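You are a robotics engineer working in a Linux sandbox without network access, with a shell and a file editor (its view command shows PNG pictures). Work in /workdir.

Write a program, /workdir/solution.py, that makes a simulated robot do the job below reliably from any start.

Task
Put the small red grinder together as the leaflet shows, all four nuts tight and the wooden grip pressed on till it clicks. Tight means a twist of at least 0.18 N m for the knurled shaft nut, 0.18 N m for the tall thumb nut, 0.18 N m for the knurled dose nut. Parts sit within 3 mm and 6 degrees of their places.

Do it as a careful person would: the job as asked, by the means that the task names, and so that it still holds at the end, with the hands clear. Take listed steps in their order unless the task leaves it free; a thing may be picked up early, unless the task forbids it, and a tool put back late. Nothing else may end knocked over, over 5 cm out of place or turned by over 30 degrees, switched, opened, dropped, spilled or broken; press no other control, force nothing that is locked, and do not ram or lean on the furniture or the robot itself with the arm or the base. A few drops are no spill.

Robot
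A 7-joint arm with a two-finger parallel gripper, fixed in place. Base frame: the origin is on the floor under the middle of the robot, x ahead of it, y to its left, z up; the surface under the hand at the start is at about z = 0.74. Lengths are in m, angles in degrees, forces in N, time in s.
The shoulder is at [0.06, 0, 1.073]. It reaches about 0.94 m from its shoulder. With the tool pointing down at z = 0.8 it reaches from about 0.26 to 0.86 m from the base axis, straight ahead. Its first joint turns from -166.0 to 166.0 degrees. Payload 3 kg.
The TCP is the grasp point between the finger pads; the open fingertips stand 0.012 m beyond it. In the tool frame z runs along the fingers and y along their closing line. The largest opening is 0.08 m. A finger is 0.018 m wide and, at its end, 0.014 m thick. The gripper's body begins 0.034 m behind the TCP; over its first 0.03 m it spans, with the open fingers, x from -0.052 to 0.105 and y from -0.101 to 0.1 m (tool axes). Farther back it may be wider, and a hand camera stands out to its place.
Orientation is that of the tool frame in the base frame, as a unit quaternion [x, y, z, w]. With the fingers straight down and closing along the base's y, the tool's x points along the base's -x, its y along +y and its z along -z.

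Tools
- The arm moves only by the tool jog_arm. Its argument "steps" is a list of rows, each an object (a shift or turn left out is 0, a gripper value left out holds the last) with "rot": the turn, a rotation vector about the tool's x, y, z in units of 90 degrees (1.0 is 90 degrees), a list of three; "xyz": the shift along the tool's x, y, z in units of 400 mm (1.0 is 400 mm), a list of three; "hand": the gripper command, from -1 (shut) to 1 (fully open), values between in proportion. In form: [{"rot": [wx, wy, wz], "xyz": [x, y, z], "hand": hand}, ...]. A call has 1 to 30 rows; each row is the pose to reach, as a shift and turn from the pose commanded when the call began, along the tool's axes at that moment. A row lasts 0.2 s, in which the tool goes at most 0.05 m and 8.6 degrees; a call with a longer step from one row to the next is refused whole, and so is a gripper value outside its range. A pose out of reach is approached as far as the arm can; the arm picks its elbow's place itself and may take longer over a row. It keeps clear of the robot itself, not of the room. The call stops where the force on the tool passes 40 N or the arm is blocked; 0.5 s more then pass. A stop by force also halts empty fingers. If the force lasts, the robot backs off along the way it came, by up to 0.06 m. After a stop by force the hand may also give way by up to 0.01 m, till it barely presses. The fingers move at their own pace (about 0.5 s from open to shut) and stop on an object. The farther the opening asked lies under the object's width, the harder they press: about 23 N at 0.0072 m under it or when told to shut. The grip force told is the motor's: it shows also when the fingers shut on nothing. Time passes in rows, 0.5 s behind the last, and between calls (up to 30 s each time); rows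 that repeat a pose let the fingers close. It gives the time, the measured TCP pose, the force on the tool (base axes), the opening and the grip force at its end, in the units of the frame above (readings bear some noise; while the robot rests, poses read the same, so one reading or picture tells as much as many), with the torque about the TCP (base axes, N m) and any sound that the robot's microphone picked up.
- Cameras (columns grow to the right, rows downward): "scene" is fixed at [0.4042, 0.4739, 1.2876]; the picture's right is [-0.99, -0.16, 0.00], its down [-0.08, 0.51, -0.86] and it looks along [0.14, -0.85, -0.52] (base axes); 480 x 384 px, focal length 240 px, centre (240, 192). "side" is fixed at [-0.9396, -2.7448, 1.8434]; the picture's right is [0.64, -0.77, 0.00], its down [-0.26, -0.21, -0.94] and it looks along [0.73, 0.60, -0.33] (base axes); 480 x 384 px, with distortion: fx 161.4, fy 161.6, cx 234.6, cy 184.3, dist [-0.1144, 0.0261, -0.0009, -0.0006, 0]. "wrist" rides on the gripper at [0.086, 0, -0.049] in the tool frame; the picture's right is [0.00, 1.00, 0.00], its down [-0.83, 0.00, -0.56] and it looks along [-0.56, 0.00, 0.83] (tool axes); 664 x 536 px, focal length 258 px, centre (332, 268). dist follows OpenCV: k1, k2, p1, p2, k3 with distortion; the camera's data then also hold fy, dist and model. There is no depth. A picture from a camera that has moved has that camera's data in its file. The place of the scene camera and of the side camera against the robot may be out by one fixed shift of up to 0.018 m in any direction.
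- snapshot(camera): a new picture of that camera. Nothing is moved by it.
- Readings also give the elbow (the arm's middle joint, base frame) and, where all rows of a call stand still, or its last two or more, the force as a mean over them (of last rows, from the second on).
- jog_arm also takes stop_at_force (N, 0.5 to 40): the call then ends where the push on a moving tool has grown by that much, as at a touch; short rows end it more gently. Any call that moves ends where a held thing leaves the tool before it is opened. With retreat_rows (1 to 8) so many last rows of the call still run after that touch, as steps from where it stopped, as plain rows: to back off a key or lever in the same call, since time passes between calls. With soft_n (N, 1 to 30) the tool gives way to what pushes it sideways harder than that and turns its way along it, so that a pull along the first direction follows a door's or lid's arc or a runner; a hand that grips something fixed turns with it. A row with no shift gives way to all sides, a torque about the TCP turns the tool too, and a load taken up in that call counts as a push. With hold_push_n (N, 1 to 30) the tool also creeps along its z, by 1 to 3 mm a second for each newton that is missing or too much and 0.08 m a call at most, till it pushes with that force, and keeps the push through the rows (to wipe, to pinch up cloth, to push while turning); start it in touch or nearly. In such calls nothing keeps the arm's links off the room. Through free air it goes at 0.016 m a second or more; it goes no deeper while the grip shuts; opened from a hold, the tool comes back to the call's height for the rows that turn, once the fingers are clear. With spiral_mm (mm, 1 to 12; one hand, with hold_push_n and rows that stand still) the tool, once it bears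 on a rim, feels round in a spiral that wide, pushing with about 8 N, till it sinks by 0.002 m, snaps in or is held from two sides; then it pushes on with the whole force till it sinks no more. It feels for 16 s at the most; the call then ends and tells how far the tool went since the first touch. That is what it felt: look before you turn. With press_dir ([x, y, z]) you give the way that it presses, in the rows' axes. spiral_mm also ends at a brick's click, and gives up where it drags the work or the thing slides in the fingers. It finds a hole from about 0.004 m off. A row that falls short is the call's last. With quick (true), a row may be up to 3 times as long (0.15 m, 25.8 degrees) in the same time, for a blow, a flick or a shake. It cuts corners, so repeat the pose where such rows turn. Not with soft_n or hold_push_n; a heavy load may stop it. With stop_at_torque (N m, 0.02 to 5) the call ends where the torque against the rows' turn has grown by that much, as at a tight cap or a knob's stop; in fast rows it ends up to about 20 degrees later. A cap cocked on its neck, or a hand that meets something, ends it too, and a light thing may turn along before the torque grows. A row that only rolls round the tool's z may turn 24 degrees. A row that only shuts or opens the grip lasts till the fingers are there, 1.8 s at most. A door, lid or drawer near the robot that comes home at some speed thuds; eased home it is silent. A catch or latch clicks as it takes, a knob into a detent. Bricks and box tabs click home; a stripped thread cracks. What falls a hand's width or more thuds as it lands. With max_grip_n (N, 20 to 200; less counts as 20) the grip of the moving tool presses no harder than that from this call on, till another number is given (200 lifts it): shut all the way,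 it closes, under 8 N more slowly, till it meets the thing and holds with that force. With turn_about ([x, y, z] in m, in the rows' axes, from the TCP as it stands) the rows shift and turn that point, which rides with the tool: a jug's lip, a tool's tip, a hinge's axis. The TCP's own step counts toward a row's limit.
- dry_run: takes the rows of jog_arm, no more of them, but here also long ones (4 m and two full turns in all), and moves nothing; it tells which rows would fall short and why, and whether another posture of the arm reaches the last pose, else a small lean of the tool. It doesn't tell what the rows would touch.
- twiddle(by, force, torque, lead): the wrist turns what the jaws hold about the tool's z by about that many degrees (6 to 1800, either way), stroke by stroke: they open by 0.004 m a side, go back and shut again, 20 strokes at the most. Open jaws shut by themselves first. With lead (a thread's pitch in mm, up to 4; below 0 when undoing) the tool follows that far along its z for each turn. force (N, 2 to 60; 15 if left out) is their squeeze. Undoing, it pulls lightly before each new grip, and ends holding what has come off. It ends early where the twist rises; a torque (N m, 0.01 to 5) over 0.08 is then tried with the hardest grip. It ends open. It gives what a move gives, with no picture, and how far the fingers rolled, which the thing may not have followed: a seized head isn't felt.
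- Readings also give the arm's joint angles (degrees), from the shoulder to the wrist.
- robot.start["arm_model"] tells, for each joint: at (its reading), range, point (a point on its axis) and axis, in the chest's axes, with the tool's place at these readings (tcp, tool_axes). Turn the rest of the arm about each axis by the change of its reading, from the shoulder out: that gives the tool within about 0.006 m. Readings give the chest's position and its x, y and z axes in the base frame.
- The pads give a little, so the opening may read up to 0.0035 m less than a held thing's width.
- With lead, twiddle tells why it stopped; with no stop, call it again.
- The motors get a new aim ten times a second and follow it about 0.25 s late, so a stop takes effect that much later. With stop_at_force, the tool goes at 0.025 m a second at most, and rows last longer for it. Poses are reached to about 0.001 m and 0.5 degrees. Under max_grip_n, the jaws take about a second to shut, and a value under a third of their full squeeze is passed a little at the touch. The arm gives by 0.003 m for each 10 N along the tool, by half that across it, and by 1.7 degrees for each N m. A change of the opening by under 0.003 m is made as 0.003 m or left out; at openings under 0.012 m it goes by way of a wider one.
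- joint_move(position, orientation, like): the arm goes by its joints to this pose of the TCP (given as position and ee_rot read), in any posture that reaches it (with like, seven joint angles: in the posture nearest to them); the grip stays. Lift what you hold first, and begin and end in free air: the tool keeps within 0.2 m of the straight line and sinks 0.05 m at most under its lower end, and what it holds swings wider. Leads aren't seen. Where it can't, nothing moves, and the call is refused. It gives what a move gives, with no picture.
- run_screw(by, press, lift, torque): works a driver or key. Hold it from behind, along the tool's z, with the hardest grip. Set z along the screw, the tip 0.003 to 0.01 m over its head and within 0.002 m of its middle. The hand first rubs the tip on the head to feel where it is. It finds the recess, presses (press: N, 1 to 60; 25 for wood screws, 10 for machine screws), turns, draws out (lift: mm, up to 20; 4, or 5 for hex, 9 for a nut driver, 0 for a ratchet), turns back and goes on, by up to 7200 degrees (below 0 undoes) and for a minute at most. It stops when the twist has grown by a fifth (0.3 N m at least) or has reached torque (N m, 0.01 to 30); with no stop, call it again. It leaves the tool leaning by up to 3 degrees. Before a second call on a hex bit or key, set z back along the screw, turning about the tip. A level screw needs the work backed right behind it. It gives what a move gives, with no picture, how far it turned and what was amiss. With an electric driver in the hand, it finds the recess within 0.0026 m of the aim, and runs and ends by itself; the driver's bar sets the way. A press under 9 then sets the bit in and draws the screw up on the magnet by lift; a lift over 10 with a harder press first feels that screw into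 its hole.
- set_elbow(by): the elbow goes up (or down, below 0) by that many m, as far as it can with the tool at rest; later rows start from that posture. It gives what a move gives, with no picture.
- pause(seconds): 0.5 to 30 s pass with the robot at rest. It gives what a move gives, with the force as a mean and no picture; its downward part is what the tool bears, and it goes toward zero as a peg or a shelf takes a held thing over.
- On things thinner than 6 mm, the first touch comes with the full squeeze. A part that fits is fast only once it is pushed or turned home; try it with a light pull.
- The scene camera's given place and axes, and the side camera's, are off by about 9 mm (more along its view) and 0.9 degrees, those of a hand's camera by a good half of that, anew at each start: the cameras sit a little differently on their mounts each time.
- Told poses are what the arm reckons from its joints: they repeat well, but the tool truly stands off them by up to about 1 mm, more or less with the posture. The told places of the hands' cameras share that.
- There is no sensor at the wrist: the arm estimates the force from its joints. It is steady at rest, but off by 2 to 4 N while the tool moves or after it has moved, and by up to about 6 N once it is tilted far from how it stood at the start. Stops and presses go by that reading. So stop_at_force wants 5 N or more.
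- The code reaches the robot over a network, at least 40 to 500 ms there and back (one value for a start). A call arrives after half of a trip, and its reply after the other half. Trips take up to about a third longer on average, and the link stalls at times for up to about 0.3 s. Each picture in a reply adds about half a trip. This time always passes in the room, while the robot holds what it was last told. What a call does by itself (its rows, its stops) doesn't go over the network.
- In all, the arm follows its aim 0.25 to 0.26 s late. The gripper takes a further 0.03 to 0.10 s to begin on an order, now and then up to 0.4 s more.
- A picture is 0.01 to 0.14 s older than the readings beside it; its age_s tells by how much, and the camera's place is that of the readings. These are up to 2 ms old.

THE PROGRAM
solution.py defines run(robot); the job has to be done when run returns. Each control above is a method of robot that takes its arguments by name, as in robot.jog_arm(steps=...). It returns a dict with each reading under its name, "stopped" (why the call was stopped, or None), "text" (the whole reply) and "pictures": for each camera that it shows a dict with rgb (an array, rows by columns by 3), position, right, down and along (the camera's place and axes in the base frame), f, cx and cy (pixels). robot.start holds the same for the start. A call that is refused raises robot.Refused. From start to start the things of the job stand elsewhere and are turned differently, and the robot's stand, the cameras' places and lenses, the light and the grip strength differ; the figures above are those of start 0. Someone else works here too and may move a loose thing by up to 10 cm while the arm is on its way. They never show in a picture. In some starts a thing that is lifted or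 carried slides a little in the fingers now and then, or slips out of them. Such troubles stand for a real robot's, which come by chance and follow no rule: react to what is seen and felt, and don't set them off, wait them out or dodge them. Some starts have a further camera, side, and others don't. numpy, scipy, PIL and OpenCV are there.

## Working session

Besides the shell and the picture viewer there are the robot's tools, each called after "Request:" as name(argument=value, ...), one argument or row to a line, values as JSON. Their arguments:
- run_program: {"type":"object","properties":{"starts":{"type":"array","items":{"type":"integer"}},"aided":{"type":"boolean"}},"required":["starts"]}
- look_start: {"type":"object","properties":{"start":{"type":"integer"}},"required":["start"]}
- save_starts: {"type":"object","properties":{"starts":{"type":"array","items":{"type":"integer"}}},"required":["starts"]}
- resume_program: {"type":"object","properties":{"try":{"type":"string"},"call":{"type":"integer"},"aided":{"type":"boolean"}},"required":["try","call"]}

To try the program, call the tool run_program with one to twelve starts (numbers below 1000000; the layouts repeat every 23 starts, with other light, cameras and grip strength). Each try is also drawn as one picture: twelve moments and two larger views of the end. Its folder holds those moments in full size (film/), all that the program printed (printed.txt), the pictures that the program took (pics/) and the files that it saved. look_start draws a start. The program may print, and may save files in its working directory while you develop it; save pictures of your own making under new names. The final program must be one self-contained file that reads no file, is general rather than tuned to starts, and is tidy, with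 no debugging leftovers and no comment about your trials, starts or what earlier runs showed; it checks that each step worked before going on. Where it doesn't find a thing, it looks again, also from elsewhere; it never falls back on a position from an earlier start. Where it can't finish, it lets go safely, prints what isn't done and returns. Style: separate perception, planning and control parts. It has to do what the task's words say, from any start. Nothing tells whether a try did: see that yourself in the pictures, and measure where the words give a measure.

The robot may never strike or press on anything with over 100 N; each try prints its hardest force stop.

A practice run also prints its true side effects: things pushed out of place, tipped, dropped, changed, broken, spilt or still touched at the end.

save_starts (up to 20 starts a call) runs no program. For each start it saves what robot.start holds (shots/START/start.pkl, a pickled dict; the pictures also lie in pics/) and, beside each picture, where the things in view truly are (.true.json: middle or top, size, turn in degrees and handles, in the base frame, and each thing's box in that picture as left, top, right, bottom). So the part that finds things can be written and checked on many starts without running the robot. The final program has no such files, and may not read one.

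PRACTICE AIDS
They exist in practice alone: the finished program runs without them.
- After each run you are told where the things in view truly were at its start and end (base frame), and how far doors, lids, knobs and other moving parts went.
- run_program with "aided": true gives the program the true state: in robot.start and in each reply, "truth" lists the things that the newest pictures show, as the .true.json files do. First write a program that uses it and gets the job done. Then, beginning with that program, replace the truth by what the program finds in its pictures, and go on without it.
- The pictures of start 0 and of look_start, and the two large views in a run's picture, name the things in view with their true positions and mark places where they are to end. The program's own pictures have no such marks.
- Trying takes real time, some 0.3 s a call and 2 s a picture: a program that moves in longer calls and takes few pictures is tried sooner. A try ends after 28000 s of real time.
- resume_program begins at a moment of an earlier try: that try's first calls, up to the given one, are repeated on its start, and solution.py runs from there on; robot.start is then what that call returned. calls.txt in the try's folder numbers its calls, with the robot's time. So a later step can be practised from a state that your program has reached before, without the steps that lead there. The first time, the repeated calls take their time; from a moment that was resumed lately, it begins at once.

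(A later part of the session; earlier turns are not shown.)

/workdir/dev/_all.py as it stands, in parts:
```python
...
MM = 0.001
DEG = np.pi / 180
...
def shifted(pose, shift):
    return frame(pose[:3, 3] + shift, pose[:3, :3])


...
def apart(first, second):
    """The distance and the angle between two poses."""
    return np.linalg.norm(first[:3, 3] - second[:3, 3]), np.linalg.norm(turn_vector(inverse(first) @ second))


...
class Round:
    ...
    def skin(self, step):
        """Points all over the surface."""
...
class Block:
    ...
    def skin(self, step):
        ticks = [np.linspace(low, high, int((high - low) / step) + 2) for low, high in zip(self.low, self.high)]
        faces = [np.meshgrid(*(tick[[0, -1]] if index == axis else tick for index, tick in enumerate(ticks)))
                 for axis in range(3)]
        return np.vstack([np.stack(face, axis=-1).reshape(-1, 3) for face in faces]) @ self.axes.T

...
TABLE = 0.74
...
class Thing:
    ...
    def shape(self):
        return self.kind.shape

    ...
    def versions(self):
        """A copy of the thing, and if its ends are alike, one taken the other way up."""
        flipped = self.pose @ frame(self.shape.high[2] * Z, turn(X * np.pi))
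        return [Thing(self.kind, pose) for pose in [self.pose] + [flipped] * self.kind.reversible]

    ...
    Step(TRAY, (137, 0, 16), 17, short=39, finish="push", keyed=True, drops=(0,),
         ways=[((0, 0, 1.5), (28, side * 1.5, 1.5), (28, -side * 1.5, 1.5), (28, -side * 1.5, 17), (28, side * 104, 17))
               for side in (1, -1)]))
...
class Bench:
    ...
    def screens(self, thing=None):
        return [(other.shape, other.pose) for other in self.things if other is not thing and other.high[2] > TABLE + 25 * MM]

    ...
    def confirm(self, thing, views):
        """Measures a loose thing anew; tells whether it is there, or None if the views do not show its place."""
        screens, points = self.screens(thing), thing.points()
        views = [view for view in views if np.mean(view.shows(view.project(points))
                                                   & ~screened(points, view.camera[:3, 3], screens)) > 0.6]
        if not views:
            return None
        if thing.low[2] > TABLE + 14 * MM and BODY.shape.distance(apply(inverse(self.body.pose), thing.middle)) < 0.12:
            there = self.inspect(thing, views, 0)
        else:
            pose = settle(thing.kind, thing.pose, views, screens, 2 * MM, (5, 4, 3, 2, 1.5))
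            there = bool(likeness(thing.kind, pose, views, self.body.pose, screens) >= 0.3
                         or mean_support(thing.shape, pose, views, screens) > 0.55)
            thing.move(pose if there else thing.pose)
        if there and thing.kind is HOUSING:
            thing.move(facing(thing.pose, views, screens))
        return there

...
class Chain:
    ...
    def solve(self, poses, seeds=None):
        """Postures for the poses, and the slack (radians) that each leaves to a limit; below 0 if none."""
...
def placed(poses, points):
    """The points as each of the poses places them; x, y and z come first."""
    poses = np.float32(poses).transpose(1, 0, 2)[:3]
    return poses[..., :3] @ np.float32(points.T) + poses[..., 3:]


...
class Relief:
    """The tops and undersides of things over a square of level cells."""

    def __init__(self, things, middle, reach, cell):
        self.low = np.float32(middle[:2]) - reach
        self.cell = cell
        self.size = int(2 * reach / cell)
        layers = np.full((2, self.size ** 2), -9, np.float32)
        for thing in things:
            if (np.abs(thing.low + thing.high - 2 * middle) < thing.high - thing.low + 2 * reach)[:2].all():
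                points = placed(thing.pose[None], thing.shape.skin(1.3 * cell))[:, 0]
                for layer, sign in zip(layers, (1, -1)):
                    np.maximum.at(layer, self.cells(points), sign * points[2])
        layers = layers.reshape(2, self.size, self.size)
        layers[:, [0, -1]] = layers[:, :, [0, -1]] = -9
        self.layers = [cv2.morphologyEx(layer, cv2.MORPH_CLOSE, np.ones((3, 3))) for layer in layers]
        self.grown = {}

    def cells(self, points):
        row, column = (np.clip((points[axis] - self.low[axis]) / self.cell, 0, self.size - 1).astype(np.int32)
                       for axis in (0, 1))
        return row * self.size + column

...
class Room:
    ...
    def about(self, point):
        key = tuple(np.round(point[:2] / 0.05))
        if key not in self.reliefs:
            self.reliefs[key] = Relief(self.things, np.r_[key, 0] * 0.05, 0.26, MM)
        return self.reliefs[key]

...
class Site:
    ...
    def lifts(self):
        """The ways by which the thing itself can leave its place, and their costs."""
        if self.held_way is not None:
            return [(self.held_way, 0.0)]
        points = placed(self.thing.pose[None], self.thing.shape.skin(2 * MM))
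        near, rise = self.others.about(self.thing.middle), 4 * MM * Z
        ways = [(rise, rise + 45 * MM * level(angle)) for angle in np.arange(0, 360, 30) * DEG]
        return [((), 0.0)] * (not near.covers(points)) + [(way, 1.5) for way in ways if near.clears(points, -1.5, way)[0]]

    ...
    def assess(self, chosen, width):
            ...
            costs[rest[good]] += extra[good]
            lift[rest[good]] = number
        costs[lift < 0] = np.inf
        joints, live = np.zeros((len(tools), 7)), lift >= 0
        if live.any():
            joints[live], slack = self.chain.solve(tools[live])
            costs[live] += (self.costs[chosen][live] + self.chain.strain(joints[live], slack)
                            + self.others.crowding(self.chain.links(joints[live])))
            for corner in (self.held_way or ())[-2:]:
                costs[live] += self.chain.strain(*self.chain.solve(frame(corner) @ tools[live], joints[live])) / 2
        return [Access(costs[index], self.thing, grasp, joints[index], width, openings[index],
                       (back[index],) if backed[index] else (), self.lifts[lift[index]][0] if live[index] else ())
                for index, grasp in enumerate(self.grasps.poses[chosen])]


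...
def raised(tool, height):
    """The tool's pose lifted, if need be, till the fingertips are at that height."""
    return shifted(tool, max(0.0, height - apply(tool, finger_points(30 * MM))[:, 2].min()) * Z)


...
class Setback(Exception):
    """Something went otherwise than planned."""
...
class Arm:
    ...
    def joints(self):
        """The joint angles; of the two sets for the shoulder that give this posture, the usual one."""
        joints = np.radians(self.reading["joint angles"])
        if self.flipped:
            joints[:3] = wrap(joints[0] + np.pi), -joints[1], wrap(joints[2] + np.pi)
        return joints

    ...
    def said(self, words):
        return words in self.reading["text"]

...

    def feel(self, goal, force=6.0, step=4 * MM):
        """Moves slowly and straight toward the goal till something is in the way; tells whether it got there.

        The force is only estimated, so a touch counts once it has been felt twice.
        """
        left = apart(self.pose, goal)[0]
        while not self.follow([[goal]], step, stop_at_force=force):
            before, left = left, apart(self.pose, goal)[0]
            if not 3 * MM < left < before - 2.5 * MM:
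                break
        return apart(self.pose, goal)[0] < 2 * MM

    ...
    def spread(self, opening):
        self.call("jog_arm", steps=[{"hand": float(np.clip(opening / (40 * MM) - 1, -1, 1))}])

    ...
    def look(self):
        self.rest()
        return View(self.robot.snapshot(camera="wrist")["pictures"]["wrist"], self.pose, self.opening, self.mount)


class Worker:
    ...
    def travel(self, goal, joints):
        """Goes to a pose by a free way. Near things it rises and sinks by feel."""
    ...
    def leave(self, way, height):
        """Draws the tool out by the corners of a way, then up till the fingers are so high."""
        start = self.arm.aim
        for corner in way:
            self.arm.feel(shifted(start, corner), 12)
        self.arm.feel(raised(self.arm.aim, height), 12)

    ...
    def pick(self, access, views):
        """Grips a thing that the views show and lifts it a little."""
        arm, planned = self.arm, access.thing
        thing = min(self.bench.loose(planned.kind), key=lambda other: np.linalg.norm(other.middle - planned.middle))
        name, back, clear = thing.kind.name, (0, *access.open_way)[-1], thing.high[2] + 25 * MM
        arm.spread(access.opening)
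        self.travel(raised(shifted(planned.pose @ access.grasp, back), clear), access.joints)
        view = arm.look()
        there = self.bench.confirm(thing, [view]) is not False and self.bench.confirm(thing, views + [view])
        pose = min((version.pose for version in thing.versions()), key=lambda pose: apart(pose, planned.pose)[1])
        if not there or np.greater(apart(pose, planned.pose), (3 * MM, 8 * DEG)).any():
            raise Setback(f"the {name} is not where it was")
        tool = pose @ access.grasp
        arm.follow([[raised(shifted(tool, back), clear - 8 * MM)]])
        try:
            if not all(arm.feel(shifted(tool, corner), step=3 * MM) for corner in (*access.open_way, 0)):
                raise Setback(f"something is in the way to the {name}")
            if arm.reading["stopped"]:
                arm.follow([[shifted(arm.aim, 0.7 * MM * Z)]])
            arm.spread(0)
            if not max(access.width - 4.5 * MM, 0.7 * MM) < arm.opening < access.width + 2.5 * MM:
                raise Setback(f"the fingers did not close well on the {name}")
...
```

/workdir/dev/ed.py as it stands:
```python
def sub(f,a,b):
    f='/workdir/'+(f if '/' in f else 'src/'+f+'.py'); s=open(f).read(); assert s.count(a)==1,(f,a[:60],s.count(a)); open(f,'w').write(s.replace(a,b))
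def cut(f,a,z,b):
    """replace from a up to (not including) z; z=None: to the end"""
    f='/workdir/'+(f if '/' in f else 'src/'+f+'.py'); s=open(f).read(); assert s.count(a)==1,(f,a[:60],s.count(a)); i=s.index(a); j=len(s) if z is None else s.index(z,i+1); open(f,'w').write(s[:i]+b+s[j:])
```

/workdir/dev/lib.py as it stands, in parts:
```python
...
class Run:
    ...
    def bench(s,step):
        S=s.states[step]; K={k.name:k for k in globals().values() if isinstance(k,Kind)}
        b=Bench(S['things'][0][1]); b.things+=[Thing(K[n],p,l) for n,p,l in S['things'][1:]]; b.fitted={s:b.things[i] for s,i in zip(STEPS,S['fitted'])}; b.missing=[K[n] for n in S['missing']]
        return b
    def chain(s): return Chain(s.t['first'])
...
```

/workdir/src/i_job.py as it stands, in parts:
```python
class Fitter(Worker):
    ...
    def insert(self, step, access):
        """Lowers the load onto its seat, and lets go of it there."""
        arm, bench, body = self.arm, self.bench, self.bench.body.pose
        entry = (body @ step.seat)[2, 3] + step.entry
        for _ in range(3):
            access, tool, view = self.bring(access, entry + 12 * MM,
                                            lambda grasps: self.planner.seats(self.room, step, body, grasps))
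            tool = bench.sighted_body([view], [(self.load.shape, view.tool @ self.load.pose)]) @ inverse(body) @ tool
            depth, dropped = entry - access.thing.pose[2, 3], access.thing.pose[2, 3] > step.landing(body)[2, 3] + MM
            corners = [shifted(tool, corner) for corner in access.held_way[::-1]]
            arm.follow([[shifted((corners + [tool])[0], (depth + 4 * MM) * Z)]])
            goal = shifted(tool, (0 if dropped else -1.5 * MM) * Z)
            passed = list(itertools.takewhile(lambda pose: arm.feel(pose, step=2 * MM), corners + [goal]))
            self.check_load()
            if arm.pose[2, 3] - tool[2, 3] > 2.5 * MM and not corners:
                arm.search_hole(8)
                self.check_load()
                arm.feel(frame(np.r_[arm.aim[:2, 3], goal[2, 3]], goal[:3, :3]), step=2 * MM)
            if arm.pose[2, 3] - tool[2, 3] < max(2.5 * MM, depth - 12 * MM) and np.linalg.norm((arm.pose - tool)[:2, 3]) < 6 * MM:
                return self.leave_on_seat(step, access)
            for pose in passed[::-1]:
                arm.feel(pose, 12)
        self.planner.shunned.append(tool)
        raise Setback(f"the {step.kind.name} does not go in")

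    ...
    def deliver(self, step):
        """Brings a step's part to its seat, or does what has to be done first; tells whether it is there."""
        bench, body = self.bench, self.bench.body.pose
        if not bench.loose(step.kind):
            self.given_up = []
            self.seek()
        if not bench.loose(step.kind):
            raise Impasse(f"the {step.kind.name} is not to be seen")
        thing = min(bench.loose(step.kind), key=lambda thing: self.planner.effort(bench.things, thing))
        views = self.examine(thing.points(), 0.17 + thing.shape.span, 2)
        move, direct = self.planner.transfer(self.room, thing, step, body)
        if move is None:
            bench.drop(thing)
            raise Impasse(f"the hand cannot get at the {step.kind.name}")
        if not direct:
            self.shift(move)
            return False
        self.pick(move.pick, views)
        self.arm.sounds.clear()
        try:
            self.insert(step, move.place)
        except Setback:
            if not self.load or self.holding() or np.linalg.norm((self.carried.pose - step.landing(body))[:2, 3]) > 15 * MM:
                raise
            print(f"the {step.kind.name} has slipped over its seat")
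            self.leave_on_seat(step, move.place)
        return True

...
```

```bash
cd /workdir && python3 - <<'E'
import sys; sys.path.insert(0,'dev')
from ed import *
sub('g_arm','''            if not 3 * MM < left < before - 2.5 * MM:
''','''            if not 3 * MM < left < before - 2.5 * MM or self.said("left the tool"):
''')
sub('d_know','''        screens, points = self.screens(thing), thing.points()
''','''        screens, points = self.screens(thing), thing.points() + 3 * MM * Z
''')
cut('h_hand','''        arm.spread(access.opening)
        self.travel(raised(shifted(planned.pose''','''        tool = pose @ access.grasp
''','''        self.planner.shunned.append(planned.pose @ access.grasp)
        arm.spread(access.opening)
        self.travel(raised(shifted(planned.pose @ access.grasp, back), clear), access.joints)
        view = arm.look()
        there = all(self.bench.confirm(thing, some) is not False for some in ([view], views + [view]))
        pose = min((version.pose for version in thing.versions()), key=lambda pose: apart(pose, planned.pose)[1])
        if not there or np.greater(apart(pose, planned.pose), (5 * MM, 8 * DEG)).any():
            self.planner.shunned.pop()
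            raise Setback(f"the {name} is not where it was")
''')
sub('h_hand','''        except Setback:
            self.planner.shunned.append(tool)
            arm.spread(access.opening)
            self.leave(access.open_way, clear)
            raise
''','''        except Setback:
            arm.spread(access.opening)
            self.leave(access.open_way, clear)
            raise
        self.planner.shunned.pop()
''')
sub('f_plan','''    """The tops and undersides of things over a square of level cells."""

    def __init__(self, things, middle, reach, cell):''','''    """The tops and undersides of things, or of what they have above some height, over a square of level cells."""

    def __init__(self, things, middle, reach, cell, above=0.0):''')
sub('f_plan','''                points = placed(thing.pose[None], thing.shape.skin(1.3 * cell))[:, 0]
''','''                points = placed(thing.pose[None], thing.shape.skin(1.3 * cell))[:, 0]
                points = points[:, points[2] > above]
''')
sub('f_plan','''        near, rise = self.others.about(self.thing.middle), 4 * MM * Z
''','''        near, rise, low = self.others.about(self.thing.middle), 4 * MM * Z, self.thing.low[2]
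        if 12 * MM < low - TABLE < 30 * MM:  # it may lie on the grinder's base, under the doser
            near = Relief(self.others.things, self.thing.middle, self.thing.shape.span + 60 * MM, MM, low + 10 * MM)
''')
sub('f_plan','''            for corner in (self.held_way or ())[-2:]:
''','''            hovers = tools.copy()
            hovers[:, :3, 3] += back * backed[:, None]
            hovers[:, 2, 3] = np.maximum(hovers[:, 2, 3], self.thing.high[2] + 37 * MM)
            costs[np.flatnonzero(live)[self.chain.solve(hovers[live], joints[live])[1] < 0]] = np.inf
            for corner in (self.held_way or ())[-2:]:
''')
sub('b_kit','''         ways=[((0, 0, 1.5), (28, side * 1.5, 1.5), (28, -side * 1.5, 1.5), (28, -side * 1.5, 17), (28, side * 104, 17))''',
'''         ways=[((0, 0, 1.5), (28, side * 3.5, 1.5), (28, -side * 2.5, 1.5), (28, -side * 2.5, 17), (28, side * 104, 17))''')
sub('i_job','''            passed = list(itertools.takewhile(lambda pose: arm.feel(pose, step=2 * MM), corners + [goal]))
''','''            passed = list(itertools.takewhile(lambda pose: arm.feel(pose, step=2 * MM, play=4.5 * MM), corners + [goal]))
''')
sub('g_arm','''    def feel(self, goal, force=6.0, step=4 * MM):''','''    def feel(self, goal, force=6.0, step=4 * MM, play=2 * MM):''')
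sub('g_arm','''        return apart(self.pose, goal)[0] < 2 * MM''','''        return apart(self.pose, goal)[0] < play''')
E
sed -n '/def insert/,/def leave_on_seat/p' src/i_job.py; grep -n "step 18" -A400 runs/018_start9[2-6]/log.txt runs/018_start10[023]/log.txt runs/018_start99/log.txt | grep -E "inspect grounds" | sed 's/  */ /g' | cut -c1-170
```

```text
    def insert(self, step, access):
        """Lowers the load onto its seat, and lets go of it there."""
        arm, bench, body = self.arm, self.bench, self.bench.body.pose
        entry = (body @ step.seat)[2, 3] + step.entry
        for _ in range(3):
            access, tool, view = self.bring(access, entry + 12 * MM,
                                            lambda grasps: self.planner.seats(self.room, step, body, grasps))
            tool = bench.sighted_body([view], [(self.load.shape, view.tool @ self.load.pose)]) @ inverse(body) @ tool
            depth, dropped = entry - access.thing.pose[2, 3], access.thing.pose[2, 3] > step.landing(body)[2, 3] + MM
            corners = [shifted(tool, corner) for corner in access.held_way[::-1]]
            arm.follow([[shifted((corners + [tool])[0], (depth + 4 * MM) * Z)]])
            goal = shifted(tool, (0 if dropped else -1.5 * MM) * Z)
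            passed = list(itertools.takewhile(lambda pose: arm.feel(pose, step=2 * MM, play=4.5 * MM), corners + [goal]))
            self.check_load()
            if arm.pose[2, 3] - tool[2, 3] > 2.5 * MM and not corners:
                arm.search_hole(8)
                self.check_load()
                arm.feel(frame(np.r_[arm.aim[:2, 3], goal[2, 3]], goal[:3, :3]), step=2 * MM)
            if arm.pose[2, 3] - tool[2, 3] < max(2.5 * MM, depth - 12 * MM) and np.linalg.norm((arm.pose - tool)[:2, 3]) < 6 * MM:
                return self.leave_on_seat(step, access)
            for pose in passed[::-1]:
                arm.feel(pose, 12)
        self.planner.shunned.append(tool)
        raise Setback(f"the {step.kind.name} does not go in")

    def leave_on_seat(self, step, access):
runs/018_start92/log.txt-1166- inspect grounds tray s0.78 d[ 6. -0.2 -1.3] r[-0.6 -3. -0.5] TRUTH off[-0.3 0.7 1.5] tilt0 yaw-180
runs/018_start92/log.txt-1179- inspect grounds tray s0.76 d[-1. 0.9 -1.7] r[-1.7 0.3 0.6] TRUTH off[-0. 0.2 1.9] tilt0 yaw-179
runs/018_start93/log.txt-908- inspect grounds tray s0.80 d[ 1. -0.1 -0.4] r[-0.9 -0.4 -0.2] TRUTH off[-0.3 -0.7 0.6] tilt0 yaw180
runs/018_start93/log.txt-921- inspect grounds tray s0.75 d[ 0.5 -0.7 1.2] r[-1.4 -0.6 0.3] TRUTH off[-0.4 1.2 -1. ] tilt0 yaw180
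runs/018_start94/log.txt-788- inspect grounds tray s0.81 d[-0.7 -0.9 -1.2] r[-1. -0.2 -0.2] TRUTH off[-0.4 0.9 1.4] tilt0 yaw0
runs/018_start94/log.txt-801- inspect grounds tray s0.73 d[-3.5 2. 0.2] r[0.5 0.2 0.2] TRUTH off[ 3.1 -0.6 0. ] tilt0 yaw0
runs/018_start95/log.txt-954- inspect grounds tray s0.73 d[-1. 0.3 -2.6] r[-1. 0.7 0.5] TRUTH off[-0.6 -1.9 2.8] tilt0 yaw180
runs/018_start95/log.txt-968- inspect grounds tray s0.82 d[-2.2 0.3 -0.7] r[ 1. 0.7 -0. ] TRUTH off[ 1.6 -0.7 0.9] tilt0 yaw180
runs/018_start96/log.txt-775- inspect grounds tray s0.83 d[-0.5 -1.5 -1.6] r[-1. -0.2 -0.2] TRUTH off[-0.2 1.2 1.8] tilt0 yaw180
runs/018_start96/log.txt-789- inspect grounds tray s0.75 d[-1.8 0.4 -1.2] r[-0.4 0.4 0.5] TRUTH off[1.1 1.4 1.4] tilt0 yaw180
runs/018_start100/log.txt-884- inspect grounds tray s0.80 d[ 0.1 -1.3 -1.8] r[-0.5 -0.2 0.1] TRUTH off[-1.2 -0.1 2. ] tilt0 yaw180
runs/018_start100/log.txt-900- inspect grounds tray s0.82 d[-0.6 -0.4 -0.2] r[0.4 1.3 0.1] TRUTH off[-0.6 1.3 0.4] tilt0 yaw180
runs/018_start102/log.txt-764- inspect grounds tray s0.80 d[-0.7 0.3 -0.5] r[-0.5 -0.9 0.5] TRUTH off[-0.6 -0.9 0.7] tilt0 yaw180
runs/018_start102/log.txt-778- inspect grounds tray s0.75 d[-0.7 -1. -0.6] r[ 0.3 -0. 0.4] TRUTH off[-0.7 -0.1 0.8] tilt0 yaw180
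runs/018_start103/log.txt-843- inspect grounds tray s0.82 d[-1. -1.3 -1. ] r[ 0.1 -0.4 0.2] TRUTH off[-0.4 1.5 1.2] tilt0 yaw180
runs/018_start103/log.txt-856- inspect grounds tray s0.80 d[-0.8 0. -0.8] r[ 0.4 -0. -0.1] TRUTH off[0.2 1.6 1. ] tilt0 yaw180
runs/018_start99/log.txt-720- inspect grounds tray s0.81 d[-1. 0.2 -0.7] r[-0.1 -0.1 -0.1] TRUTH off[0.6 1. 0.9] tilt0 yaw180
runs/018_start99/log.txt-734- inspect grounds tray s0.81 d[-0.8 -0. -0.1] r[-0.3 0.5 -0.1] TRUTH off[1.4 0.3 0.3] tilt0 yaw180
```

```bash
cd /workdir && ls && wc -l src/*.py
```

```text
dev
pics
runs
shots
solution.py
src
start0
v
   252 src/a_geometry.py
   283 src/b_kit.py
   222 src/c_view.py
   241 src/d_find.py
   149 src/d_gone.py
   208 src/d_know.py
    83 src/e_chain.py
   604 src/f_plan.py
   132 src/g_arm.py
   310 src/h_hand.py
   216 src/i_job.py
  2700 total
```

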